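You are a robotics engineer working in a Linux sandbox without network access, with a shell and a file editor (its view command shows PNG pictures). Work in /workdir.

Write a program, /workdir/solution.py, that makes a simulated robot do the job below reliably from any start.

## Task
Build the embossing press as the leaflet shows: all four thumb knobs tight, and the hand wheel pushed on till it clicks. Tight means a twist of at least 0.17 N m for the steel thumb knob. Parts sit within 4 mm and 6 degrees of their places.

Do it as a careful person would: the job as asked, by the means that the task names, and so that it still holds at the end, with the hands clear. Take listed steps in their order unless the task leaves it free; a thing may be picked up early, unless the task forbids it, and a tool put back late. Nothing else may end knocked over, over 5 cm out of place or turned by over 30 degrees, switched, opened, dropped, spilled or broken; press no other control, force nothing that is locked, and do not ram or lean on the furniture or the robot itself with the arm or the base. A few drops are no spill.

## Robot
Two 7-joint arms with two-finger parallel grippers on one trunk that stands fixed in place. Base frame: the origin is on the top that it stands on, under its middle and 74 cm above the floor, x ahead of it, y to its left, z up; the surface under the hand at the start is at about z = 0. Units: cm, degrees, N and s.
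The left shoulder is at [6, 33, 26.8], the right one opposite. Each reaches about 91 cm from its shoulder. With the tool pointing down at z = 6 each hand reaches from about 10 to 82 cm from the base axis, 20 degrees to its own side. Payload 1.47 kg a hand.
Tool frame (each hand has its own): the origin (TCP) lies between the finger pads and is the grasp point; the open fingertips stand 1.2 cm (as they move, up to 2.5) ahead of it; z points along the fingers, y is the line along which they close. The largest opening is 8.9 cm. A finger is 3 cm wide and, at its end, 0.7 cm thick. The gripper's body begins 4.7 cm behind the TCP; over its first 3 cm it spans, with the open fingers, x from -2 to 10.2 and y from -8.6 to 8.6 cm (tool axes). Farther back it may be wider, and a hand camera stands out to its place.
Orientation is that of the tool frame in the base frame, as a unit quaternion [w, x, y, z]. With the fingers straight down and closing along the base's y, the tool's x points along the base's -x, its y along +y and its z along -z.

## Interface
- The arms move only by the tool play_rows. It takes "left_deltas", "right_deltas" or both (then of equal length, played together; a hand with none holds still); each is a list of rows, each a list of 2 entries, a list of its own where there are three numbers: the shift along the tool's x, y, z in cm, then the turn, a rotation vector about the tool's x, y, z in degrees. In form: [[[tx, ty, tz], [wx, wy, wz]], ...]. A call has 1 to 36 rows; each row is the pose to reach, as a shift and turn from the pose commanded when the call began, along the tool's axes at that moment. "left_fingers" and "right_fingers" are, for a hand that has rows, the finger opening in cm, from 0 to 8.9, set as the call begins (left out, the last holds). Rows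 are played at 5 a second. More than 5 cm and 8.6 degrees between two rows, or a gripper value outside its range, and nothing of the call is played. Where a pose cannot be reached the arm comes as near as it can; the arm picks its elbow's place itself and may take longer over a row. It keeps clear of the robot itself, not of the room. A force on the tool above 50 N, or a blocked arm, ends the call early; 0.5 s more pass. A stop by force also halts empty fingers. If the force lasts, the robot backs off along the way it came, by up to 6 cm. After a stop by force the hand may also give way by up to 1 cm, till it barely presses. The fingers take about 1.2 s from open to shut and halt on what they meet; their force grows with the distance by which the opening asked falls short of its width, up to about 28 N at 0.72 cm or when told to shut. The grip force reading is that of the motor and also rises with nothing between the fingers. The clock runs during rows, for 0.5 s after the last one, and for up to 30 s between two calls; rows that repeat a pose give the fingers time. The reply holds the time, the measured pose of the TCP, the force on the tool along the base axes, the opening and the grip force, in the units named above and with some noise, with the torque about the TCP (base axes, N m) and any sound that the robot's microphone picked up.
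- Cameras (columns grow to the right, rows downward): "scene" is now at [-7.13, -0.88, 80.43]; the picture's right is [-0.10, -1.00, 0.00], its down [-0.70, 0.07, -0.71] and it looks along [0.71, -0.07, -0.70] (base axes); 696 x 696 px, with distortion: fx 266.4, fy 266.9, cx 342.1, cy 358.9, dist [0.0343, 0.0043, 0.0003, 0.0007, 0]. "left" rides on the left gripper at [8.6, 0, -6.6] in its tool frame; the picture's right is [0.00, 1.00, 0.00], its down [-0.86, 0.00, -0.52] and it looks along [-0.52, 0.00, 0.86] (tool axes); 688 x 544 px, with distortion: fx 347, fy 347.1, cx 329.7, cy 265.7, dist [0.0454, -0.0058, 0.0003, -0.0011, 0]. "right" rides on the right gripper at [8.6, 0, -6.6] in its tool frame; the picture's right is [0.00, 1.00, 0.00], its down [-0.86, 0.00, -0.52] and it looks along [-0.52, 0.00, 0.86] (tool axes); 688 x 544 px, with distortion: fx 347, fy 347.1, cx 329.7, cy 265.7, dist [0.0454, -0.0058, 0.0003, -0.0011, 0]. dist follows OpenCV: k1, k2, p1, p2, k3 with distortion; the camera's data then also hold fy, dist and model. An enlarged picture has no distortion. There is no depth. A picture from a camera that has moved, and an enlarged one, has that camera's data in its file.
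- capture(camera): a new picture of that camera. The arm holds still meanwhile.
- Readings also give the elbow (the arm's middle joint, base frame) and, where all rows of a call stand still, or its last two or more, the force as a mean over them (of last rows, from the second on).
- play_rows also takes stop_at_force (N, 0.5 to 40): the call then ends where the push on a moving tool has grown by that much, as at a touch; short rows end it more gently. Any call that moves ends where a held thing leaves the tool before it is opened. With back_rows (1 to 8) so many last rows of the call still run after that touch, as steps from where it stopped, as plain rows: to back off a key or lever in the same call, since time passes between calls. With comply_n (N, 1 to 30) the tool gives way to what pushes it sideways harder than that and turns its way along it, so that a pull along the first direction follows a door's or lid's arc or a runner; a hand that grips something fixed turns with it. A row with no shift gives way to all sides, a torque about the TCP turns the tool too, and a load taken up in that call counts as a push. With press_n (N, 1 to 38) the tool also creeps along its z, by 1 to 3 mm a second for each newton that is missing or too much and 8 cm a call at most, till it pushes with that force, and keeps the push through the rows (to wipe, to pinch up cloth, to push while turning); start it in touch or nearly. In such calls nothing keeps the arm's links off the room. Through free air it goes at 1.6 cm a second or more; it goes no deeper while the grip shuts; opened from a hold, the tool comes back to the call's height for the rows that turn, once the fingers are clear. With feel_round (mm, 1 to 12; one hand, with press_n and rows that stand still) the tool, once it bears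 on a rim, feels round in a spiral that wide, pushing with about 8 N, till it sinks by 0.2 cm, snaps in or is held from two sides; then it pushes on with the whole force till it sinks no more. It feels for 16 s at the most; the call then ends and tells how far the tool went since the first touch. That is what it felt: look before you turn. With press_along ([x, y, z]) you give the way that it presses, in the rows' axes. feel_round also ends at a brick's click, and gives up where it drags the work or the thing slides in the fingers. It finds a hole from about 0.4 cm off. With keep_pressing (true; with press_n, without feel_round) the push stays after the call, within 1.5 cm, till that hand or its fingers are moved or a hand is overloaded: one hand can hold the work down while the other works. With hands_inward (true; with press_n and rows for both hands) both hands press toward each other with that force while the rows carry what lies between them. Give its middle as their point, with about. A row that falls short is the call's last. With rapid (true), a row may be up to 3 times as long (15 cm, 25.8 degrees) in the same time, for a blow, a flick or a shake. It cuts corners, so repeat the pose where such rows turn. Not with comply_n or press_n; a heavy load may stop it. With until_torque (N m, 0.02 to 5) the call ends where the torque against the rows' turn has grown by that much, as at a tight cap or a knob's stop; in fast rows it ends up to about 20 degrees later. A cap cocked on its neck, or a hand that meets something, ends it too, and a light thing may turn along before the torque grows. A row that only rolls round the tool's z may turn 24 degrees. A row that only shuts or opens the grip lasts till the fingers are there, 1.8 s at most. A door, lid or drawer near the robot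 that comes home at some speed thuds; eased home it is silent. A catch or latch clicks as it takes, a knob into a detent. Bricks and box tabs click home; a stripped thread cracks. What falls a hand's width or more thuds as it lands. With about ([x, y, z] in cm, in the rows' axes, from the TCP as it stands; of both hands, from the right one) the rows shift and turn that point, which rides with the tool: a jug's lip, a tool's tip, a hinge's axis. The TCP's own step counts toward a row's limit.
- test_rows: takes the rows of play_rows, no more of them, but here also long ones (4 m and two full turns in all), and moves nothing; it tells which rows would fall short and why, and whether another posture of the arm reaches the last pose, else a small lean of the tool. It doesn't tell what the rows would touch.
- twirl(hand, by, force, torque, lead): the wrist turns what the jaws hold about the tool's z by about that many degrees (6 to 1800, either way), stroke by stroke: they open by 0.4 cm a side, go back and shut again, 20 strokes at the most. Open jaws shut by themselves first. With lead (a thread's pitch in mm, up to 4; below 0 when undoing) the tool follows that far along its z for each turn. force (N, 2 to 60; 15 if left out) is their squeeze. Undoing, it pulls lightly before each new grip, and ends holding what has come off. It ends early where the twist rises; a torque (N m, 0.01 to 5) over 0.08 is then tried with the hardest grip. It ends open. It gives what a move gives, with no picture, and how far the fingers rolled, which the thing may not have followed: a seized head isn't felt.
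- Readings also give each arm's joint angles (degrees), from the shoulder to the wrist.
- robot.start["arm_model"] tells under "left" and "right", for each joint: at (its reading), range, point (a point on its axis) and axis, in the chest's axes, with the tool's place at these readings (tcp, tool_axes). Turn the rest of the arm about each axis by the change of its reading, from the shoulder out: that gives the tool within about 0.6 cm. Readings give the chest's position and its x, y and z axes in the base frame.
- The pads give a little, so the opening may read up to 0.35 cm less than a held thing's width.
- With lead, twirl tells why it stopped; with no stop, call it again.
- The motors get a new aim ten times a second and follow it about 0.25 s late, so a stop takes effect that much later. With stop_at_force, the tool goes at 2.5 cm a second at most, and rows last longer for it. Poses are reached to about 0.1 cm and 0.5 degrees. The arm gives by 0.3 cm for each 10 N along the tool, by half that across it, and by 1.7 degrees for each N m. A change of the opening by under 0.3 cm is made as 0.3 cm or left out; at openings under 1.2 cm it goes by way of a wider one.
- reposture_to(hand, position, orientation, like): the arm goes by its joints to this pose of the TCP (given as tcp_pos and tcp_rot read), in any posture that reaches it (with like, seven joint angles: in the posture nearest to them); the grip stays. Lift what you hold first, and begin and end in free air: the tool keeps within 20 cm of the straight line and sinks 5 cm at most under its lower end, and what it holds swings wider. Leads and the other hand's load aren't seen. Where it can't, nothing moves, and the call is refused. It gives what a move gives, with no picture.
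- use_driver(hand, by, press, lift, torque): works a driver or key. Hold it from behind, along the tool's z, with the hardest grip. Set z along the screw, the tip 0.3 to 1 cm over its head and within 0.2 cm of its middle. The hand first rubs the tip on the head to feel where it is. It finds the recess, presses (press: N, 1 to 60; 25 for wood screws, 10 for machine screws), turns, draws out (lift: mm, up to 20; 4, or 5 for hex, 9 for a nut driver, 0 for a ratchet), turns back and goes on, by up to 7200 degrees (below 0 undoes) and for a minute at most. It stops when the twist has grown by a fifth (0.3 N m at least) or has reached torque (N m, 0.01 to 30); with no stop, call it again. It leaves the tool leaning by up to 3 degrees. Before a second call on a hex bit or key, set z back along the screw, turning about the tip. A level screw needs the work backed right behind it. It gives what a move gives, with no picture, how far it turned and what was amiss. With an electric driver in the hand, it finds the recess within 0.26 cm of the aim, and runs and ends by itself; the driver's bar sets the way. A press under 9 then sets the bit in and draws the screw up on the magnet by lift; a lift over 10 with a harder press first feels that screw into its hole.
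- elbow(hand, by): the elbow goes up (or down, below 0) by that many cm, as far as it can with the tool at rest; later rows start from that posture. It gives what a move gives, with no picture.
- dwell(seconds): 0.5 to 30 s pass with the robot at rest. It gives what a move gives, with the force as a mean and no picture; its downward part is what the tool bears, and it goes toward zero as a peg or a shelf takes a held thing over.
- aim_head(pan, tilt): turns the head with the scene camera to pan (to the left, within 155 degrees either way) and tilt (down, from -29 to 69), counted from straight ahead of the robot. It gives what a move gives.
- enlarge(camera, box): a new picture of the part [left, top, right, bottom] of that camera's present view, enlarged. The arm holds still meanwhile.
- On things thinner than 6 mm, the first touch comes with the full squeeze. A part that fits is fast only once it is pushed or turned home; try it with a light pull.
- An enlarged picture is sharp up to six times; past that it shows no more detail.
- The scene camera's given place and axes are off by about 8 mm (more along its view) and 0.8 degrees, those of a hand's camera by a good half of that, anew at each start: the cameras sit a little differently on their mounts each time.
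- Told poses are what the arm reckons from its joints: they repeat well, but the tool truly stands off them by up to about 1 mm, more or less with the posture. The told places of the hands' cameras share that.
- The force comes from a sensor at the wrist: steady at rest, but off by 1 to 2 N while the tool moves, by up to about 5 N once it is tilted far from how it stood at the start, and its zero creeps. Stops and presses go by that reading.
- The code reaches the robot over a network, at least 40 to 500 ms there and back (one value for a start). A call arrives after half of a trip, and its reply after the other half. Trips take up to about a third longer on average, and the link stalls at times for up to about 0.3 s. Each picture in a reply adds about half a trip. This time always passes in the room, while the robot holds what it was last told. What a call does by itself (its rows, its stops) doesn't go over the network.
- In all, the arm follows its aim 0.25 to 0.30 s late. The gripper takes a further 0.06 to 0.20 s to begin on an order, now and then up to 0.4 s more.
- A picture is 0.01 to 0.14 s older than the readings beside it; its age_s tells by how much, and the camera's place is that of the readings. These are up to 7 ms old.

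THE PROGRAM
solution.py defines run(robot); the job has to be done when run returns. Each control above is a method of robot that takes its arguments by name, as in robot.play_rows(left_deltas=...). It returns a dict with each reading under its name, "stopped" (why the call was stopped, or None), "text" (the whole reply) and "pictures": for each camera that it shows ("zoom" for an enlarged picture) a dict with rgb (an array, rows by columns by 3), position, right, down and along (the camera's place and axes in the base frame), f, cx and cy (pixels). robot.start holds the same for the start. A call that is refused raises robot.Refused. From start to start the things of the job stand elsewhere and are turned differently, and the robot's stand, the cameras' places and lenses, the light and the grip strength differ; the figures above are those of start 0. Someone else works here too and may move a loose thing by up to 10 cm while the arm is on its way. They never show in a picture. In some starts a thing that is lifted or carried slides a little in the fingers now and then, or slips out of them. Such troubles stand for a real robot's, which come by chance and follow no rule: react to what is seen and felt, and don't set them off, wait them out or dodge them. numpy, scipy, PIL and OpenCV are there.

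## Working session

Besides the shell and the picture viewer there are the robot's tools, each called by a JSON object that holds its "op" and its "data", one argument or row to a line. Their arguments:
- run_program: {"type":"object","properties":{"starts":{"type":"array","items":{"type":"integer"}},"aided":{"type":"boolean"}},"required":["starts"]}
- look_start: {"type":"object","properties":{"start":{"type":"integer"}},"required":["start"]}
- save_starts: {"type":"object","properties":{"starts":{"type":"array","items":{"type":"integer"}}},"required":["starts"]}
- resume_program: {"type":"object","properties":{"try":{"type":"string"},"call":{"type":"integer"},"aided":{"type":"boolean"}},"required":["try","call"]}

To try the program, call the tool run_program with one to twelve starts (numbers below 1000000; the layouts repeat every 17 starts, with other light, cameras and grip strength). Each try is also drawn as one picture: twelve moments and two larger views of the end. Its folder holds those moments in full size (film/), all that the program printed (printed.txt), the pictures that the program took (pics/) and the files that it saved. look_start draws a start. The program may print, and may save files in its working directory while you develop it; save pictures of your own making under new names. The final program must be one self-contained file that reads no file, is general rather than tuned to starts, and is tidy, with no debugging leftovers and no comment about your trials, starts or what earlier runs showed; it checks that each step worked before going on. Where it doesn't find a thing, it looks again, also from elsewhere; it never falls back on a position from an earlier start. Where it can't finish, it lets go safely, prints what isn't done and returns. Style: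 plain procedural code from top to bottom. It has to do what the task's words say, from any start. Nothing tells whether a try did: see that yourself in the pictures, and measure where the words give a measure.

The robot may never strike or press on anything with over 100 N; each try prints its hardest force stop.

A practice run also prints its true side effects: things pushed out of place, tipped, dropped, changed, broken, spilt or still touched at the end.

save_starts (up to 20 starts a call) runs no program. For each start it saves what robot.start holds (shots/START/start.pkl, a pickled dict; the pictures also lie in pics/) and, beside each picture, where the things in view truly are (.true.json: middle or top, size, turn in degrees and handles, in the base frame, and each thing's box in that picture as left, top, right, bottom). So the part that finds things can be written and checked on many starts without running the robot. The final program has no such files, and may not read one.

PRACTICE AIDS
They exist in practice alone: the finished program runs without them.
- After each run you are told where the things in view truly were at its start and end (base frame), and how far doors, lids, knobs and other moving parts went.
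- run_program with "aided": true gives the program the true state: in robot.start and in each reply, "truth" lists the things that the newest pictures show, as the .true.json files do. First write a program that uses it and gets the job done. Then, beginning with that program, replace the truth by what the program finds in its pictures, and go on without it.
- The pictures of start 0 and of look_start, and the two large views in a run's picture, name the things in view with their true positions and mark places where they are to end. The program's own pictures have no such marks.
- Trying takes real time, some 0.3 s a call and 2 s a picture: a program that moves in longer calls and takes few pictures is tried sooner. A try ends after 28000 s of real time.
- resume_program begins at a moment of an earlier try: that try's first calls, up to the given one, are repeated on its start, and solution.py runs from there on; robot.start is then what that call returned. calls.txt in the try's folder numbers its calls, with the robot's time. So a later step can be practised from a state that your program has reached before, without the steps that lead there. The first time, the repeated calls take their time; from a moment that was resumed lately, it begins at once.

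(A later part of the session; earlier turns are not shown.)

View /workdir/v/a.png

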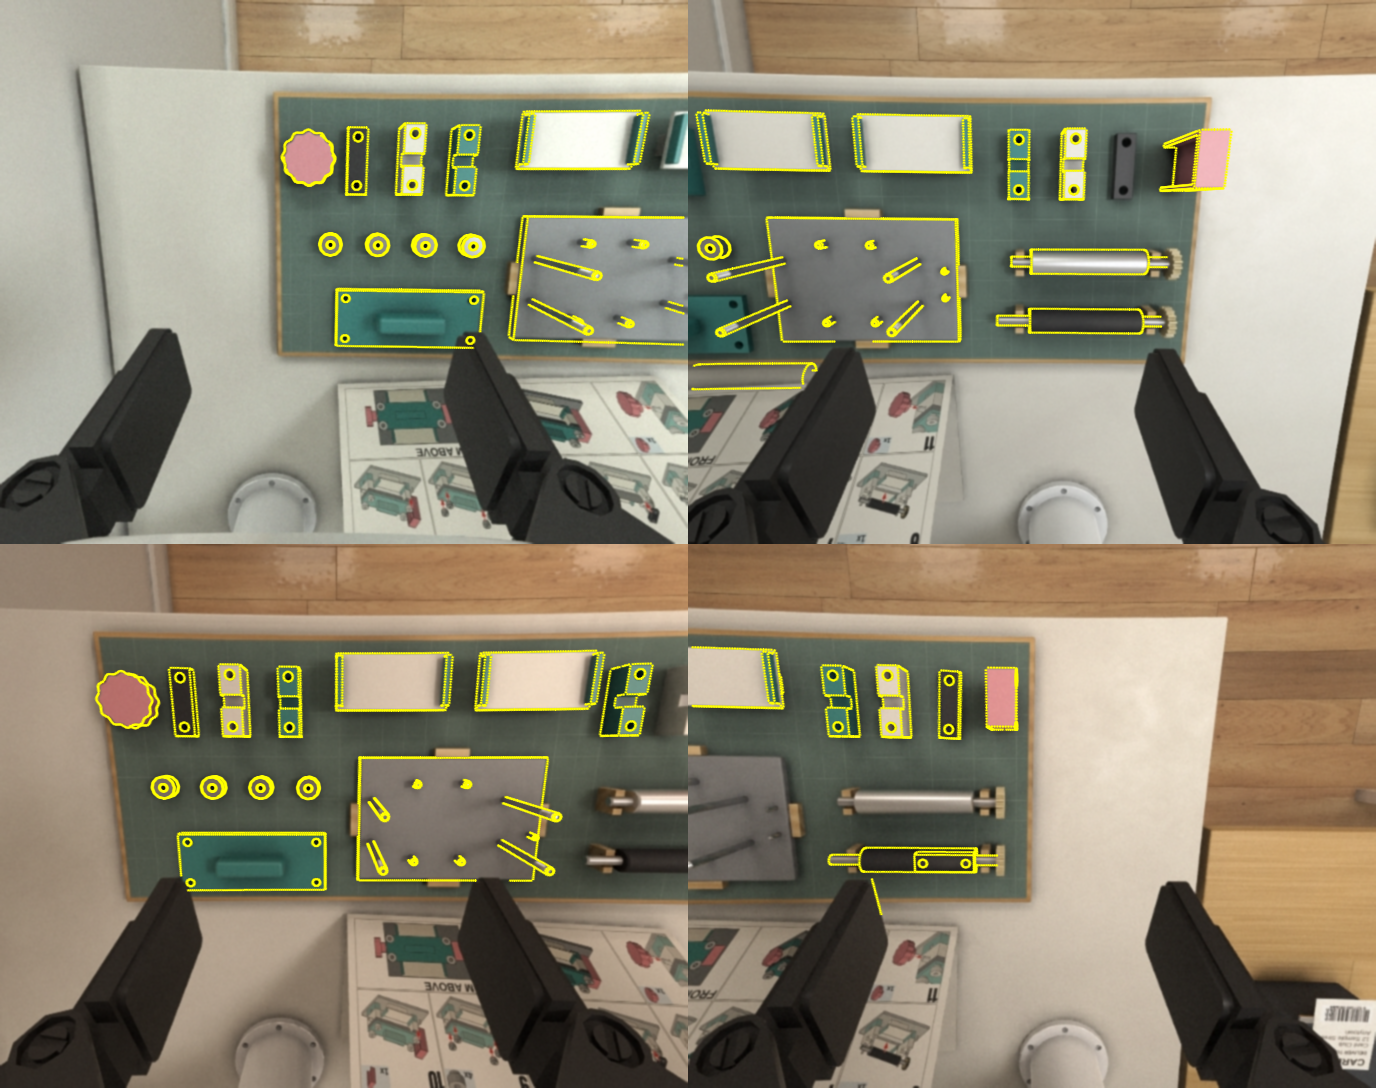

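```bash
cd /workdir; ls; ls dev; cat dev/p1_geometry.py
```

```text
dev
pics
runs
shots
solution.py
start0
v
cal005.pkl
cal007.pkl
e1.py
e2.py
e3.py
e4.py
lib0.py
m1.py
m2.py
m3.py
m4.py
m5.py
m6.py
p1_geometry.py
p2_vision.py
show.py
t1.py
vis.py
"""Builds the embossing press of the leaflet, step by step.

Lengths are in cm, angles in degrees, poses are 4 x 4 frames in the robot's base frame.
Each part is found by its colour, then measured by fitting the edges of its model to pictures of the hand cameras.
"""
import cv2
import numpy as np
from numpy.linalg import inv, norm
from scipy.spatial.transform import Rotation

X, Y, Z = np.eye(3)
HANDS = {'left': 1, 'right': -1}
MAT_Z = 1.5
W = {}


class Trouble(Exception):
    """A step that cannot be finished."""


# ---------------------------------------------------------------- frames and solids

def turn(axis, degrees):
    return Rotation.from_rotvec(np.asarray(axis, float) * degrees, degrees=True).as_matrix()


def turn_of(axes):
    return Rotation.from_matrix(axes[:3, :3]).as_rotvec(degrees=True)


def frame(place=(0, 0, 0), axes=np.eye(3)):
    T = np.eye(4)
    T[:3, :3], T[:3, 3] = axes, place
    return T


def nudge(v):
    return frame(v[:3], turn(v[3:], 1))


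def raised(T, height):
    return frame(height * Z) @ T


def apply(T, points):
    return np.asarray(points, float) @ T[:3, :3].T + T[:3, 3]


def angle(a, b):
    return np.degrees(np.arccos(np.clip(a @ b, -1, 1)))


def upright(yaw):
    """Tool axes with the fingers straight down; at yaw 180 the camera is on the far side."""
    return turn(Z, yaw) @ np.diag([-1., 1., -1.])


def box(x0, x1, y0, y1, z0, z1):
    low, high = np.array([x0, y0, z0], float), np.array([x1, y1, z1], float)
    return 'box', frame((low + high) / 2), abs(high - low) / 2


def rod(a, b, radius):
    a, b = np.array(a, float), np.array(b, float)
    half = norm(b - a) / 2
    z = (b - a) / (2 * half)
    return 'rod', frame((a + b) / 2, np.stack([X, np.cross(z, X), z], 1)), np.array([radius, radius, half])


def moved(T, solids):
    return [(form, T @ F, half) for form, F, half in solids]


def distance(points, solids):
    """How far each point lies outside the solids (below 0: inside)."""
    best = np.full(len(points), 99.)
    for form, F, half in solids:
        q = abs((points - F[:3, 3]) @ F[:3, :3])
        d = q - half if form == 'box' else np.stack([np.hypot(q[:, 0], q[:, 1]), q[:, 2]], 1) - half[1:]
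        best = np.minimum(best, norm(np.maximum(d, 0), axis=1) + np.minimum(d.max(1), 0))
    return best


def hidden(eye, points, solids, grow=0.):
    """Which points have one of the solids between them and the eye."""
    out = np.zeros(len(points), bool)
    for form, F, half in solids:
        half = half + grow
        o, d = (eye - F[:3, 3]) @ F[:3, :3], (points - eye) @ F[:3, :3] + 1e-9
        a, b = (-half - o) / d, (half - o) / d
        near, far = np.minimum(a, b).max(1), np.maximum(a, b).min(1)
        if form == 'rod':
            A, B = (d[:, :2] ** 2).sum(1), d[:, :2] @ o[:2]
            root = np.sqrt(np.maximum(B * B - A * (o[:2] @ o[:2] - half[0] ** 2), 0))
            near, far = np.maximum(near, (-B - root) / A), np.minimum(far, (-B + root) / A)
        out |= (near < far) & (near < 1) & (far > 0)
    return out


def spread(half, step):
    n = max(1, int(round(2 * half / step)))
    return ((np.arange(n) + .5) / n * 2 - 1) * half


def ring(F, z, radius, step, lobe=0.):
    """Points, tangents and outward directions of a circle, or of an outline with twelve lobes."""
    a = spread(np.pi, min(step / radius, .5))
    out = np.stack([np.cos(a), np.sin(a), 0 * a], 1) @ F[:3, :3].T
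    r = (radius + lobe * np.cos(12 * a))[:, None]
    along = r * np.cross(F[:3, 2], out) - 12 * lobe * np.sin(12 * a)[:, None] * out
    return F[:3, 3] + r * out + z * F[:3, 2], along / norm(along, axis=1)[:, None], out


def skin(solids, step):
    """Points all over the solids' surfaces, their edges included."""
    points = []
    for form, F, half in solids:
        axes = [np.linspace(-h, h, int(2 * h / step) + 2) for h in half]
        q = np.stack(np.meshgrid(*axes), -1).reshape(-1, 3)
        q = q[(abs(q) >= half - 1e-9).any(1)]
        if form == 'rod':
            q[:, :2] *= (abs(q[:, :2]).max(1) / np.maximum(norm(q[:, :2], axis=1), 1e-9))[:, None]
        points.append(apply(F, q))
    return np.vstack(points)


def shape(sharp, plain=(), rims=(), bevel=.02, step=.25):
    """A model: the outer edges of the sharp solids and the rims (x, y, z, radius[, lobe]) are looked for."""
    rows = []
    for form, F, half in sharp:
        if form == 'rod':
            for s in (-1, 1):
                rows += [(p, t, out, s * F[:3, 2]) for p, t, out in zip(*ring(F, s * half[2], half[0], step))]
            continue
        for k, i, j in ((0, 1, 2), (1, 2, 0), (2, 0, 1)):
            for a in (F[:3, i], -F[:3, i]):
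                for b in (F[:3, j], -F[:3, j]):
                    middle = F[:3, 3] + a * half[i] + b * half[j]
                    rows += [(middle + t * F[:3, k], F[:3, k], a, b) for t in spread(half[k] - .1, step)]
    solids = list(sharp) + list(plain)
    P, T, A, B = np.array(rows).reshape(-1, 4, 3).transpose(1, 0, 2)
    outer = (distance(P + .02 * (A - B), solids) > 0) & (distance(P + .02 * (B - A), solids) > 0)
    edges = [np.stack([P, P - bevel * (A + B) / 2 ** .5, T])[:, outer]]
    for x, y, z, radius, *lobe in rims:
        p, t, _ = ring(frame((x, y, 0)), z, radius, step * .6, *lobe)
        edges.append(np.stack([p, p, t]))
    return dict(solids=solids, edges=np.concatenate(edges, 1), rods=[s for s in sharp if s[0] == 'rod'],
                skin=skin(solids, .45), step=step)


def outline(model, eye):
    """Points and tangents of the edges that are seen from the eye, given in the model's frame."""
    edges = [model['edges']]
    for _, F, half in model['rods']:
        o = (eye - F[:3, 3]) @ F[:3, :3]
        away = np.hypot(o[0], o[1])
        if away > 1.5 * half[0]:
            z = spread(half[2], model['step'])
            for a in np.arctan2(o[1], o[0]) + np.array([-1, 1]) * np.arccos(half[0] / away):
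                p = apply(F, np.outer(z, Z) + half[0] * np.array([np.cos(a), np.sin(a), 0]))
                edges.append(np.stack([p, p, np.tile(F[:3, 2], (len(z), 1))]))
    corner, point, tangent = np.concatenate(edges, 1)
    seen = ~hidden(eye, corner, model['solids'], -.01)
    return point[seen], tangent[seen]


# ---------------------------------------------------------------- the kit and the gripper

POSTS = [(x, y) for y in (-7.8, 7.8) for x in (-2.6, 2.6)]
PINS = [(x, y, .4) for x in (-4.6, 4.6) for y in (-2.8, 2.8)] + [(x, -11.1, .3) for x in (-1.6, 1.6)]
PLATE, POST_TOP, PIN_TOP = 1.2, 9.5, 1.6
FLAT = np.eye(3)


def base_model():
    sharp = [box(-7.52, 7.52, -12.32, 9.22, -PLATE, 0)]
    sharp += [rod((x, y, 0), (x, y, POST_TOP - .1), .39) for x, y in POSTS]
    sharp += [rod((x, y, 0), (x, y, PIN_TOP - .2), r) for x, y, r in PINS]
    cleats = [box(s * 7.55, s * 8.55, -3.55, .45, -PLATE, -.3) for s in (-1, 1)]
    cleats += [box(-2, 2, y, y + 1, -PLATE, -.3) for y in (-13.35, 9.25)]
    tips = [(x, y, POST_TOP, .29) for x, y in POSTS] + [(x, y, PIN_TOP, .6 * r) for x, y, r in PINS]
    model = shape(sharp, cleats, tips, bevel=0)
    corner, point, _ = model['edges']
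    point[abs(corner[:, 2]) < 1e-6, 2] -= .09
    return dict(model, paint={'grey': sharp[:1], 'wood': cleats}, rests=[FLAT], repeat=360)


def block_model(height, notch, colour):
    sharp = [box(-3.6, 3.6, -1.1, 1.1, 0, height - notch)]
    if notch:
        sharp += [box(s * .62, s * 3.6, -1.1, 1.1, height - notch, height) for s in (-1, 1)]
    holes = [(x, 0, z, .485) for x in (-2.6, 2.6) for z in (0, height)]
    return dict(shape(sharp, rims=holes), paint={colour: sharp}, rests=[FLAT], repeat=180)


def roller_model(end, colour):
    body, shaft = rod((0, -6.52, 0), (0, 6.52, 0), 1.4), rod((0, -9.1, 0), (0, end, 0), .57)
    gear = rod((0, -10.1, 0), (0, -9.1, 0), 1.82)
    return dict(shape([body, shaft], [gear], bevel=.05), paint={colour: [body], 'wood': [gear]},
                rests=[FLAT], repeat=360)


def table_model():
    top, rib = box(-2.8, 2.8, -5.8, 5.8, 3.1, 3.5), box(-1, 1, -4, 4, 0, 3.1)
    rails = [box(-2.4, 2.4, s * 5.2, s * 5.8, 3.5, 4.4) for s in (-1, 1)]
    return dict(shape([top, rib] + rails), paint={'white': [top], 'teal': rails}, rests=[FLAT], repeat=180)


def bridge_model():
    plate, handle = box(-3.6, 3.6, -8.9, 8.9, 0, .8), box(-1, 1, -4, 4, .8, 3.4)
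    holes = [(x, y, z, .46) for x, y in POSTS for z in (0, .8)]
    return dict(shape([plate], [handle], holes, bevel=.01), paint={'teal': [plate, handle]}, rests=[FLAT], repeat=180)


def knob_model():
    head, neck = rod((0, 0, .6), (0, 0, 1.7), 1.2), rod((0, 0, 0), (0, 0, .6), .8)
    rims = [(0, 0, .6, 1.225, .02), (0, 0, 1.7, 1.225, .02), (0, 0, 1.7, .425)]
    return dict(shape([], [head, neck], rims, step=.12), paint={'steel': [rod((0, 0, 1.65), (0, 0, 1.7), 1.2)]},
                rests=[FLAT], repeat=30)


def guard_model():
    sharp = [box(-2.6, 2.6, -1.4, 0, 0, 7.6), box(-2.6, 2.6, -1.4, 1.4, 7.6, 8)]
    sharp += [box(s * 2.2, s * 2.6, 0, 1.4, 0, 7.6) for s in (-1, 1)]
    return dict(shape(sharp), paint={'pink': sharp}, rests=[FLAT], repeat=360)


def wheel_model():
    hub, disc = rod((0, 0, 0), (0, 0, .9), 1.4), rod((0, 0, .9), (0, 0, 2.4), 2.65)
    rims = [(0, 0, z, 2.76, .115) for z in (.92, 2.38)]
    return dict(shape([hub], [disc], rims, step=.2), paint={'pink': [hub, disc]}, rests=[FLAT], repeat=30)


KIT = {
    'base': base_model(),
    'lower block': block_model(2.6, 1.2, 'teal'),
    'steel roller': roller_model(8.78, 'grey'),
    'feed table': table_model(),
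    'tall block': block_model(3.4, 1.2, 'white'),
    'rubber roller': roller_model(10.35, 'black'),
    'pressure block': block_model(1.2, 0, 'black'),
    'bridge': bridge_model(),
    'thumb knob': knob_model(),
    'gear guard': guard_model(),
    'hand wheel': wheel_model(),
}

# The leaflet's steps in their order: the parts' seats in the frame of the press's base.
SEATS = {
    'lower block': [(0, -7.8, 0), (0, 7.8, 0)],
    'steel roller': [(0, 0, 1.97)],
    'feed table': [(-4.6, 0, 0), (4.6, 0, 0)],
    'tall block': [(0, -7.8, 2.6), (0, 7.8, 2.6)],
    'rubber roller': [(0, 0, 5.37)],
    'pressure block': [(0, -7.8, 6), (0, 7.8, 6)],
    'bridge': [(0, 0, 7.2)],
    'thumb knob': [(x, y, 8) for x, y in POSTS],
    'gear guard': [(0, -10.4, 0)],
    'hand wheel': [(0, 9, 5.37)],
}


def fingertip(width):
    """How far the fingertips stand ahead of the TCP at this opening."""
    return np.sqrt(5.5 ** 2 - ((width - 1.8) / 2) ** 2) - 3


def gripper(width):
    """The hand's solids in the tool frame."""
    tip, inner, elbow = fingertip(width), width / 2, 5.3 + .37 * width
    solids = [box(-2.2, 2.2, -5, 5, -7.5, -4.7), box(-3.7, 3.7, -5, 5, -20, -7.5), box(4, 10.7, -1.6, 1.6, -13, -6.5)]
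    for s in (-1, 1):
        solids += [box(-1.5, 1.5, s * inner, s * (inner + .7), tip - 4, tip),
                   box(-.8, .8, s * (inner + .7), s * (inner + 1.35), tip - 4, tip - .85),
                   box(-1.3, 1.3, s * min(inner, 2.2 + inner / 3), s * (inner + 1.9), -4.7, tip - 4),
                   box(-.6, .6, s * inner, s * (inner + elbow + 1.9) / 2, -8, tip - 4.8),
                   box(-.6, .6, s * inner, s * elbow, -8, tip - 6)]
    return solids
```

```bash
cd /workdir; cat dev/p2_vision.py; cat dev/t1.py; cat dev/lib0.py
```

```text
# ---------------------------------------------------------------- pictures

def make_view(picture, hand, tool, width):
    axes = np.stack([picture['right'], picture['down'], picture['along']], 1)
    image = cv2.GaussianBlur(np.sqrt(picture['rgb'].astype(np.float32)) * 16, (0, 0), .8)
    view = dict(hand=hand, tool=tool, image=image, dist=picture.get('dist', np.zeros(5)),
                told=frame(picture['position'], Rotation.from_matrix(axes).as_matrix()),
                told_focal=np.array([picture['f'], picture.get('fy', picture['f'])]),
                centre=np.array([picture['cx'], picture['cy']]), hand_solids=moved(tool, gripper(width)[3:]))
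    return corrected(view, W['mount'][hand])


def corrected(view, mount):
    """The view with its camera put right by mount: shift, turn, and focal length in per cent."""
    return dict(view, camera=view['told'] @ nudge(mount[:6]), focal=view['told_focal'] * (1 + mount[6] / 100))


def project(view, points):
    """Pixels and depths of points."""
    q = (np.asarray(points, float) - view['camera'][:3, 3]) @ view['camera'][:3, :3]
    x, y = q[:, :2].T / np.maximum(q[:, 2], .1)
    k1, k2, p1, p2, k3 = view['dist']
    r2 = np.minimum(x * x + y * y, 3.)
    g = 1 + r2 * (k1 + r2 * (k2 + r2 * k3))
    bent = np.stack([x * g + 2 * p1 * x * y + p2 * (r2 + 2 * x * x), y * g + p1 * (r2 + 2 * y * y) + 2 * p2 * x * y], 1)
    return bent * view['focal'] + view['centre'], q[:, 2]


def ground(view, pixel, height):
    """Where the pixel's ray meets the level plane at that height."""
    eye, q = view['camera'][:3, 3], np.append((pixel - view['centre']) / view['focal'], 1)
    for _ in range(4):
        q[:2] += (pixel - project(view, [apply(view['camera'], q)])[0][0]) / view['focal']
    ray = view['camera'][:3, :3] @ q
    return eye + ray * (height - eye[2]) / min(ray[2], -.05)


def in_sight(view, points, cover=()):
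    uv, depth = project(view, points)
    ok = (depth > 1) & (uv > 4).all(1) & (uv < np.array(view['image'].shape[1::-1]) - 5).all(1)
    eye = view['camera'][:3, 3]
    return ok & ~hidden(eye, points, view['hand_solids'], .07) & ~hidden(eye, points, cover, -.03)


def sample(image, uv):
    flat = uv.astype(np.float32).reshape(len(uv), -1, 2)
    values = cv2.remap(image, flat[..., 0], flat[..., 1], cv2.INTER_LINEAR, borderMode=cv2.BORDER_REPLICATE)
    return values.reshape(uv.shape[:-1] + image.shape[2:])


def ramp(value, zero, one):
    return np.clip((value - zero) / (one - zero), 0, 1)


def colours(view):
    """For each colour of the kit, how much each pixel shows it, judged against the green mat."""
    if 'colours' not in view:
        r, g, b = 2 * np.log(cv2.GaussianBlur(view['image'], (0, 0), .6).transpose(2, 0, 1) / 16 + .1)
        red, blue = r - g, b - g
        if view['hand'] not in W['mat']:
            mat = (g > 3.7) & (g < np.percentile(g, 90) - .35) & (red < -.03) & (red > -.33)
            W['mat'][view['hand']] = np.median(red[mat]), np.median(blue[mat]), np.median(g[mat])
        mat_red, mat_blue, level = W['mat'][view['hand']]
        red, blue = red - mat_red, blue - mat_blue
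        mat = (abs(red) < .04) & (abs(blue) < .06) & (abs(g - level) < .7)
        light = g - (np.percentile(g[mat], 60) if mat.mean() > .03 else level)
        steel = ramp(red, .05, .11) * ramp(red, .36, .28) * ramp(blue, -.13, -.05)
        view['colours'] = dict(
            steel=steel, grey=steel * ramp(light, -.3, -.1), white=steel * ramp(light, 0, .3),
            black=steel * ramp(light, -.05, -.25), teal=ramp(red, -.14, -.26),
            pink=ramp(red, .32, .42) * ramp(blue, -.06, .02), wood=ramp(red, .12, .2) * ramp(blue, -.06, -.14))
    return view['colours']


def match_edges(view, model, T, reach, cover=()):
    """Pairs the model's visible edge points with edges of the picture within reach (cm) of them."""
    point, tangent = outline(model, apply(inv(T), view['camera'][:3, 3]))
    seen = in_sight(view, apply(T, point), cover)
    if seen.sum() < 3:
        return dict(point=np.zeros((0, 3)), at=np.zeros((0, 2)), normal=np.zeros((0, 2)), scale=np.ones(0), count=0)
    point, tangent = point[seen], tangent[seen]
    uv, depth = project(view, apply(T, point))
    along = project(view, apply(T, point + .01 * tangent))[0] - uv
    along /= norm(along, axis=1)[:, None] + 1e-12
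    normal, scale = along[:, ::-1] * [1, -1], view['focal'][0] / depth
    span = max(1.5, reach * np.median(scale))
    s = np.arange(-np.ceil(span) - 2, np.ceil(span) + 2.1, .5)
    strip = sample(view['image'], uv[:, None, None] + s[:, None, None] * normal[:, None, None]
                   + np.array([[-1.5], [0], [1.5]]) * along[:, None, None])
    across = norm(strip[:, 2:].mean(2) - strip[:, :-2].mean(2), axis=2)
    lengthwise = norm(strip[:, 1:-1, 2] - strip[:, 1:-1, 0], axis=2) / 3
    s = s[1:-1]
    peak = (across >= np.roll(across, 1, 1)) & (across > np.roll(across, -1, 1)) & (abs(s) <= span)
    merit = peak * (across > 2.5) * (across > 2 * lengthwise) * np.minimum(across, 30) ** .5 * np.exp(-(s / span) ** 2)
    i, k = np.arange(len(uv)), merit.argmax(1).clip(1, len(s) - 2)
    a, b, c = across[i, k - 1], across[i, k], across[i, k + 1]
    at = uv + (s[k] + .25 * (a - c) / np.minimum(a - 2 * b + c, -1e-6))[:, None] * normal
    found = merit[i, k] > 0
    return dict(point=point[found], at=at[found], normal=normal[found], scale=scale[found], count=len(point))


def misfit(view, T, match):
    return ((project(view, apply(T, match['point']))[0] - match['at']) * match['normal']).sum(1) / match['scale']


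def adjust(x, leeway, misfits, reach):
    """Robust least squares for x, which is expected within leeway of zero."""
    r = misfits(x)
    J = np.stack([(misfits(x + e * 1e-3) - r) / 1e-3 for e in np.eye(len(x))], 1)
    prior, step = 1 / np.asarray(leeway, float) ** 2, np.zeros(len(x))
    for _ in range(6):
        weight = 1 / (1 + ((r + J @ step) / (reach / 3)) ** 2) / max(.07, reach / 2) ** 2
        step = np.linalg.solve(J.T @ (J * weight[:, None]) + np.diag(prior), -J.T @ (weight * r) - prior * x)
    return x + step


def fit(views, kind, T, leeway, reach, cover=(), axes=None):
    """Fits a thing's pose to the views, and tells which share of its edges is then borne out.

    leeway holds three shifts and three turns about the thing's middle, along the given axes or the base's.
    """
    model = KIT[kind]
    pivot = frame(apply(T, model['skin'].mean(0)), np.eye(3) if axes is None else axes)
    inner, x = inv(pivot) @ T, np.zeros(6)
    for reach in [r for r in (1, .7, .5, .35, .25, .17, .12, .08, .07) if r <= reach]:
        matches = [match_edges(view, model, pivot @ nudge(x) @ inner, reach, cover) for view in views]

        def misfits(x):
            return np.concatenate([misfit(v, pivot @ nudge(x) @ inner, m) for v, m in zip(views, matches)])

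        x = adjust(x, leeway, misfits, reach)
    close = np.maximum(.06, 1 / np.concatenate([m['scale'] for m in matches]))
    return pivot @ nudge(x) @ inner, (abs(misfits(x)) < close).sum() / max(25, sum(m['count'] for m in matches))


def silhouettes(view, model, T):
    """For each of the model's colours, the outlines in the picture of the solids that have it."""
    return {colour: [cv2.convexHull(project(view, apply(T, skin([solid], 99 if solid[0] == 'box' else .6)))[0]
                                    .astype(np.float32))[:, 0] for solid in solids]
            for colour, solids in model['paint'].items()}


def colour_match(view, kind, T, slack, cover=()):
    """How well the thing's colours fill its outline and end there, at the best place within slack pixels of T."""
    hulls = silhouettes(view, KIT[kind], T)
    corners = np.vstack([hull for group in hulls.values() for hull in group])
    depth = project(view, [T[:3, 3]])[1][0]
    rim = int(np.clip(.45 * view['focal'][0] / max(depth, 1), 2, 30))
    low, high = np.floor(corners.min(0)).astype(int) - rim, np.ceil(corners.max(0)).astype(int) + rim
    size = tuple(high - low + 1)
    if max(size) > 900:
        return 0., T
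    score, total, taken = 0., 1e-6, np.zeros(size[::-1], np.uint8)
    for colour in reversed(hulls):
        inside = np.zeros_like(taken)
        for hull in hulls[colour]:
            cv2.fillConvexPoly(inside, np.round((hull - low) * 8).astype(np.int32), 1, shift=3)
        around = cv2.dilate(inside, cv2.getStructuringElement(cv2.MORPH_ELLIPSE, (2 * rim + 1,) * 2)) - inside
        stencil = (inside - .5 * around * min(2., inside.sum() / max(1, around.sum()))) * (1 - taken)
        taken |= inside
        shift = np.float32([[1, 0, slack - low[0]], [0, 1, slack - low[1]]])
        window = cv2.warpAffine(colours(view)[colour], shift, (size[0] + 2 * slack, size[1] + 2 * slack))
        score = score + cv2.matchTemplate(window, stencil.astype(np.float32), cv2.TM_CCORR)
        total += np.maximum(stencil, 0).sum()
    _, best, _, place = cv2.minMaxLoc(score / total)
    middle = apply(T, KIT[kind]['skin'].mean(0))
    there = ground(view, project(view, [middle])[0][0] + np.array(place) - slack, middle[2])
    return best, frame(there - middle) @ T


def resting(kind, axes, place, floor=MAT_Z):
    """The pose of a thing that lies on the floor with these axes and its middle over the place."""
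    points = KIT[kind]['skin'] @ axes.T
    return frame(np.append(place[:2] - points.mean(0)[:2], floor - points[:, 2].min()), axes)


ON_MAT = (3, 3, .05, .3, .3, 30)


def search(view, kind, cover=()):
    """All the places where the view shows a thing of this kind lying, as (merit, pose), the best first."""
    model, found = KIT[kind], []
    mask = (colours(view)[next(iter(model['paint']))] > .5).astype(np.uint8)
    mask = cv2.morphologyEx(mask, cv2.MORPH_OPEN, np.ones((3, 3), np.uint8))
    _, _, stats, middles = cv2.connectedComponentsWithStats(mask)
    sides = np.sort(np.ptp(skin(next(iter(model['paint'].values())), 99), axis=0))
    floor = MAT_Z + (.58 if 'roller' in kind else 0)
    for (_, _, width, height, area), middle in zip(stats[1:], middles[1:]):
        place = ground(view, middle, MAT_Z + 1.5)
        scale = view['focal'][0] / project(view, [place])[1][0]
        share = area / scale ** 2 / (sides[1] * sides[2])
        if not (.25 < share < 6 and 20 < place[0] < 68 and abs(place[1]) < 65):
            continue
        slack = int(max(1.5 * scale, (max(width, height) - sides[1] * scale) / 2))
        tries = [colour_match(view, kind, resting(kind, turn(Z, yaw) @ rest, place, floor), slack)
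                 for rest in model['rests'] for yaw in range(0, model['repeat'], 10)]
        for score, T in sorted(tries, key=lambda t: -t[0])[:4]:
            if score > .35:
                T, share = fit([view], kind, T, ON_MAT, .7, cover)
                found.append((share * colour_match(view, kind, T, 2)[0], T))
    return sorted(found, key=lambda t: -t[0])


import pickle,time,sys
exec(open('p1_geometry.py').read()+open('p2_vision.py').read())
np.set_printoptions(precision=2,suppress=True,linewidth=200)
MOUNT=frame((8.63,0,-6.62),Rotation.from_euler('xyz',[-31.15,0,90],degrees=True).as_matrix())
def draw(view,items,up=1):
    im=cv2.resize(np.clip((view['image']/16)**2,0,255).astype(np.uint8),None,fx=up,fy=up,interpolation=cv2.INTER_CUBIC)
    for k,T in items:
        p,t=outline(KIT[k],apply(inv(T),view['camera'][:3,3])); p=apply(T,p); p=p[in_sight(view,p)]
        for u in (project(view,p)[0]+.5)*up-.5: cv2.circle(im,(int(round(u[0]*16)),int(round(u[1]*16))),10,(255,255,0),-1,cv2.LINE_AA,4)
    return im
def mk(p,h):
    v=frame(p['position'],np.stack([p['right'],p['down'],p['along']],1))
    return make_view(p,h,v@inv(MOUNT),8.9)
if __name__=='__main__':
  ims=[]
  for st in (4,12):
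    P={p[0]:p[2] for p in pickle.load(open(f'/workdir/runs/007_start{st}/pics.pkl','rb'))}
    W.update(mount={h:np.zeros(7) for h in HANDS},mat={})
    for h in HANDS:
        v=mk(P[h+'_survey'],h); items=[]; t=time.time()
        for k in KIT:
            f=search(v,k); u=[]
            for m,T in f:
                if all(norm(T[:3,3]-U[:3,3])>1.5 for _,U in u): u.append((m,T))
            print(st,h,k,' | '.join(f'{m:.2f} {T[:2,3]} {turn_of(T)[2]:.0f}' for m,T in u if m>.15))
            items+=[(k,T) for m,T in u if m>.4]
        print(time.time()-t,W['mat']); ims.append(draw(v,items))
  cv2.imwrite('/workdir/v/a.png',np.vstack([np.hstack(ims[:2]),np.hstack(ims[2:])])[...,::-1])
import numpy as np, pickle
from scipy.spatial.transform import Rotation as Rot

DOWN = np.array([[-1., 0, 0], [0, 1, 0], [0, 0, -1]])
S = {}

def qR(q):
    return Rot.from_quat([q[1], q[2], q[3], q[0]]).as_matrix()

def Rq(R):
    q = Rot.from_matrix(R).as_quat()
    return [float(q[3]), float(q[0]), float(q[1]), float(q[2])]

def rot(axis, deg):
    return Rot.from_euler(axis, deg, degrees=True).as_matrix()

def note(r):
    S['r'] = r
    return r

def pose(h):
    r = S['r']
    return np.array(r[h + '_tcp_pos'], float), qR(r[h + '_tcp_rot'])

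def go(robot, h, p, R, fingers=None, step=4.0, astep=8.0, hold=0, **kw):
    while True:
        p0, R0 = pose(h)
        d = R0.T @ (np.array(p, float) - p0)
        w = Rot.from_matrix(R0.T @ R).as_rotvec(degrees=True)
        n = max(1, int(np.ceil(max(np.linalg.norm(d) / step, np.linalg.norm(w) / astep))))
        m = min(n, 36 - hold)
        rows = [[list(map(float, d * k / n)), list(map(float, w * k / n))] for k in range(1, m + 1)]
        rows += [rows[-1]] * hold
        a = {h + '_deltas': rows}
        if fingers is not None:
            a[h + '_fingers'] = fingers
        r = note(robot.play_rows(**a, **kw))
        if r['stopped']:
            print('STOP', r['stopped'])
        if m == n or r['stopped']:
            return r

PICS = []
def keep(r, name):
    for c, p in r['pictures'].items():
        PICS.append((name, c, p, {k: v for k, v in r.items() if k != 'pictures'}))

def dump():
    pickle.dump(PICS, open('pics.pkl', 'wb'))

CAM = np.array([8.6, 0, -6.6])
def campose(c, R):
    return np.array(c, float) - R @ CAM

def proj(p, X):
    d = np.asarray(X, float) - p['position']
    x, y = d @ p['right'] / (d @ p['along']), d @ p['down'] / (d @ p['along'])
    if 'dist' in p:
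        k1, k2, p1, p2, k3 = p['dist']; r2 = x * x + y * y
        g = 1 + k1 * r2 + k2 * r2 * r2
        x, y = x * g + 2 * p1 * x * y + p2 * (r2 + 2 * x * x), y * g + p1 * (r2 + 2 * y * y) + 2 * p2 * x * y
    return np.array([p['cx'] + p['f'] * x, p['cy'] + p.get('fy', p['f']) * y])

def zoom_at(robot, h, p, X, half, name):
    u = proj(p, X); d = np.linalg.norm(np.asarray(X) - p['position'])
    w = half / d * p['f']
    b = [int(max(0, u[0] - w)), int(max(0, u[1] - w * .79)), int(min(688, u[0] + w)), int(min(544, u[1] + w * .79))]
    try:
        keep(robot.enlarge(camera=h, box=b), name)
    except robot.Refused as e:
        print(name, e)

def snap(robot, h, name):
    r = robot.capture(camera=h); keep(r, name)
    return r['pictures'][h]
```

```bash
cd /workdir; cat dev/e4.py; cat dev/m4.py; ls runs runs/005_start0 runs/007_start4; cat shots/0/pics/*right*.true.json | head -c 1500; nproc; free -g
```

```text
def run(robot):
    note(robot.start)
    off = robot.start['truth'][0]['centre'][1] + 16.5
    home = {}
    for h, s in (('left', 1), ('right', -1)):
        R = rot('y', -20) @ rot('z', 180) @ DOWN
        try:
            r = note(robot.reposture_to(hand=h, position=[45, 26 * s, 34], orientation=Rq(R), like=[10, -10, 0, 110, 0, 70, 0]))
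            print(h, r[h + '_joint angles'], r['t'], r['stopped'])
        except robot.Refused as e:
            print('refused', h, e)
    for h, s in (('left', 1), ('right', -1)):
        go(robot, h, [45, 26 * s, 34], R, hold=2)
        snap(robot, h, h + '_survey')
        go(robot, h, [42, 33 * s, 34], rot('z', 180) @ DOWN)
    for h, s in (('left', 1), ('right', -1)):
        c = np.array([41.6, 3.1 + off, 22.7])
        for k, (yaw, tx, ty, dz) in enumerate(((180, 0, 0, 0), (90, 0, 0, 0), (180, 0, 0, 0), (270, 0, 0, 0), (180, 0, 0, 8), (180, 25, 0, 0), (180, -25, 0, 0), (180, 0, 20, 0), (180, 0, -20, 0), (180, 0, 0, -4))):
            Rt = rot('x', tx) @ rot('y', ty)
            R = Rt @ rot('z', yaw) @ DOWN
            p = c + [0, 0, dz - 20] + Rt @ [0, 0, 20]
            r = go(robot, h, p, R, hold=2)
            print(h, k, (np.array(r[h + '_tcp_pos']) - p).round(2), r[h + '_joint angles'], r[h + '_elbow'], r[h + '_wrist_force'])
            snap(robot, h, h + '_cal%d' % k)
        R = rot('z', 180) @ DOWN
        for k, d in enumerate((0.05, 0.05, -0.05, -0.05, 0.02, 0.02)):
            r = note(robot.play_rows(**{h + '_deltas': [[[d, d, d], [0, 0, 0]]] * 2}))
            print('  step', d, r[h + '_tcp_pos'], r[h + '_tcp_rot'])
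        for k, q in enumerate(([55, 26.5 * s + 2 * (s < 0) * 2 + off, 14], [45.5, 27 * s + off, 14])):
            r = go(robot, h, q, R, hold=2)
            print(h, k, (np.array(r[h + '_tcp_pos']) - q).round(2), r[h + '_joint angles'], r[h + '_elbow'])
            snap(robot, h, h + '_part%d' % k)
        go(robot, h, [42, 33 * s, 34], R)
    dump()
from vis import *
from m1 import block,lower,tall,press,bridge,guard,knob
import pickle,re,sys
np.set_printoptions(precision=3,suppress=True,linewidth=200)
D0=dict(hx=7.4,y0=-12.2,y1=9.2,th=1.2,ph=9.5,pr=.37,px=2.6,py=7.75,qx=4.6,qy=2.8,qh=1.6,gx=1.6,gy=-11.0,tr=.3,qr=.4,gr=.3,bev=.03)
def base_model(D):
    s=[box(-D['hx'],D['hx'],D['y0'],D['y1'],-D['th'],0)]; holes=[]; plain=[]
    for a in (-1,1):
        for b in (-1,1):
            x,y=a*D['px'],b*D['py']
            s+=[rod((x,y,0),(x,y,D['ph']-1.7),D['pr']),rod((x,y,D['ph']-1.7),(x,y,D['ph']-.1),.4)]
            holes.append((x,y,D['ph'],D['tr']))
            x,y=a*D['qx'],b*D['qy']
            s+=[rod((x,y,0),(x,y,D['qh']-.25),D['qr'])]; holes.append((x,y,D['qh'],.25))
        x,y=a*D['gx'],D['gy']
        s+=[rod((x,y,0),(x,y,D['qh']-.2),D['gr'])]; holes.append((x,y,D['qh'],.17))
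    for a in (-1,1):
        plain+=[box(a*7.45,a*8.5,-3.5,.5,-1.2,-.3)]
    plain+=[box(-2,2,9.25,10.3,-1.2,-.3),box(-2,2,-13.3,-12.25,-1.2,-.3)]
    return shape(s,holes,bevel=D['bev'],plain=plain)
def gripper(w):
    tip=2.5-(5.5-np.sqrt(5.5**2-((w-1.8)/2)**2)); o=[]
    for s in (-1,1):
        o+=[box(-1.6,1.6,s*(w/2-.1),s*(w/2+.8),tip-4,tip+.1),box(-1.4,1.4,s*(w/2),s*(w/2+1.6),tip-7,tip-.7)]
    return o
MOUNT=frame((8.63,0,-6.62),Rotation.from_euler('xyz',[-31.15,0,90],degrees=True).as_matrix())
def solve(V,model,B,d,use_f=False):
    n=len(V); x=np.r_[d,np.zeros(4),np.zeros(3*n),0]
    def un(x):
        return [frame(x[10+3*i:13+3*i])@v['told']@nudge(x[:6]) for i,v in enumerate(V)],B@nudge(np.r_[x[6:9],0,0,x[9]])
    f0=[v['focal'].copy() for v in V]
    for reach in (.9,.6,.35,.2,.12,.1):
        C,T=un(x)
        ms=[match_edges(v,c,model,T,reach,moved(v['told']@inv(MOUNT),gripper(8.9))) for v,c in zip(V,C)]
        def f(x):
            C,T=un(x)
            for v,g in zip(V,f0): v['focal']=g*(1+x[-1]*use_f)
            r=np.concatenate([misfit(v,c,T,m) for v,c,m in zip(V,C,ms)]); k=reach/4
            return np.r_[np.sign(r)*k*np.sqrt(np.log1p((r/k)**2))/.06,x[10:-1]/.04,x[:3]/.5,x[3:6]/.5,x[-1]]
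        s=least_squares(f,x); x=s.x
    C,T=un(x)
    r=np.concatenate([misfit(v,c,T,m) for v,c,m in zip(V,C,ms)])
    for v,g in zip(V,f0): v['focal']=g
    return x,T,C,np.median(abs(r))
if __name__=='__main__':
  model=base_model(D0); out={}
  for st,off in ((4,-10),(9,10),(12,10),(3,0)):
    P=pickle.load(open(f'/workdir/runs/007_start{st}/pics.pkl','rb'))
    VV={p[0]:make_view(p[2]) for p in P}
    for h in ('left','right'):
        for sel in (range(10),(0,1,3,4,9)):
            V=[VV[f'{h}_cal{k}'] for k in sel]
            x,T,C,res=solve(V,model,frame((41.6,3.1+off,2.7)),np.zeros(6))
            print(st,h,len(V),'d',x[:6],'base',T[:3,3],round(np.degrees(np.arctan2(T[1,0],T[0,0])),2),'res',res.round(3),'offs',x[10:-1].reshape(-1,3).std(0))
            if len(V)==10: out[st,h]=(x,T,C)
            o=[]
            for k,items in ((0,[(lower,(55,20.5 if h=='left' else -16.5)),(tall,(55,26.5 if h=='left' else -22.5))]),(1,[(knob,(45.5,24.1))] if h=='left' else [])):
                v=VV[f'{h}_part{k}']; cam=v['told']@nudge(x[:6])
                for mo,p in items:
                    T0=frame((p[0],p[1]+off,1.5)); y=np.zeros(4)
                    for reach in (.4,.2,.1):
                        m=match_edges(v,cam,mo,T0@nudge(np.r_[y[:3],0,0,y[3]]),reach)
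                        y=least_squares(lambda y:np.r_[misfit(v,cam,T0@nudge(np.r_[y[:3],0,0,y[3]]),m),(y[2]-T[2,3]+2.7)*5,y[3]*.01],y,loss='cauchy',f_scale=reach/3).x
                    o.append(y)
            print('      ',*o)
  pickle.dump(out,open('cal007.pkl','wb'))
runs:
002_start1
003_start0
004_start0
005_start0
006_start0
007_start12
007_start3
007_start4
007_start9

runs/005_start0:
calls.txt
film
film.png
pics
pics.pkl
printed.txt
solution.py

runs/007_start4:
calls.txt
film
film.png
pics
pics.pkl
printed.txt
solution.py
{"time_s": 0.0, "things": [{"name": "lower bearing block", "centre": [55.0, -16.5, 2.8], "size": [2.2, 7.2, 2.6], "yaw": 90.0, "tilt": 0, "foot_top_z": [1.5, 4.1], "box": [282, 271, 304, 329]}, {"name": "tall bearing block", "centre": [55.0, -22.5, 3.2], "size": [2.2, 7.2, 3.4], "yaw": 90.0, "tilt": 0, "foot_top_z": [1.5, 4.9], "box": [229, 271, 259, 333]}, {"name": "pressure block", "centre": [55.0, -28.5, 2.1], "size": [2.2, 7.2, 1.2], "yaw": 90.0, "tilt": 0, "foot_top_z": [1.5, 2.7], "box": [183, 271, 215, 322]}, {"name": "feed table", "centre": [57.0, -5.5, 3.7], "size": [11.6, 5.6, 4.4], "yaw": 90.0, "tilt": 0, "foot_top_z": [1.5, 5.9], "box": [335, 300, 434, 344]}, {"name": "lower bearing block", "centre": [55.0, 20.5, 2.8], "size": [2.2, 7.2, 2.6], "yaw": 90.0, "tilt": 0, "foot_top_z": [1.5, 4.1], "box": [567, 271, 622, 331]}, {"name": "tall bearing block", "centre": [55.0, 26.5, 3.2], "size": [2.2, 7.2, 3.4], "yaw": 90.0, "tilt": 0, "foot_top_z": [1.5, 4.9], "box": [615, 272, 685, 336]}, {"name": "pressure block", "centre": [55.0, 32.5, 2.1], "size": [2.2, 7.2, 1.2], "yaw": 90.0, "tilt": 0, "foot_top_z": [1.5, 2.7], "box": [664, 277, 691, 324]}, {"name": "feed table", "centre": [57.0, 9.5, 3.7], "size": [11.6, 5.6, 4.4], "yaw": 90.0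, "tilt": 0, "foot_top_z": [1.5, 5.9], "box": [452, 301, 565, 345]}, {"name": "steel roller", "centre": [44.1, -25.2, 3.9], "size": [3.3, 3.3, 18.9], "yaw": 180.0, "tilt": 90, "foot_top_z": [2.0, 5.8], "box": [104, 206, 296, 241]}, {"name":2
               total        used        free      shared  buff/cache   available
Mem:               3           0           3           0           0           3
Swap:              0           0           0
```

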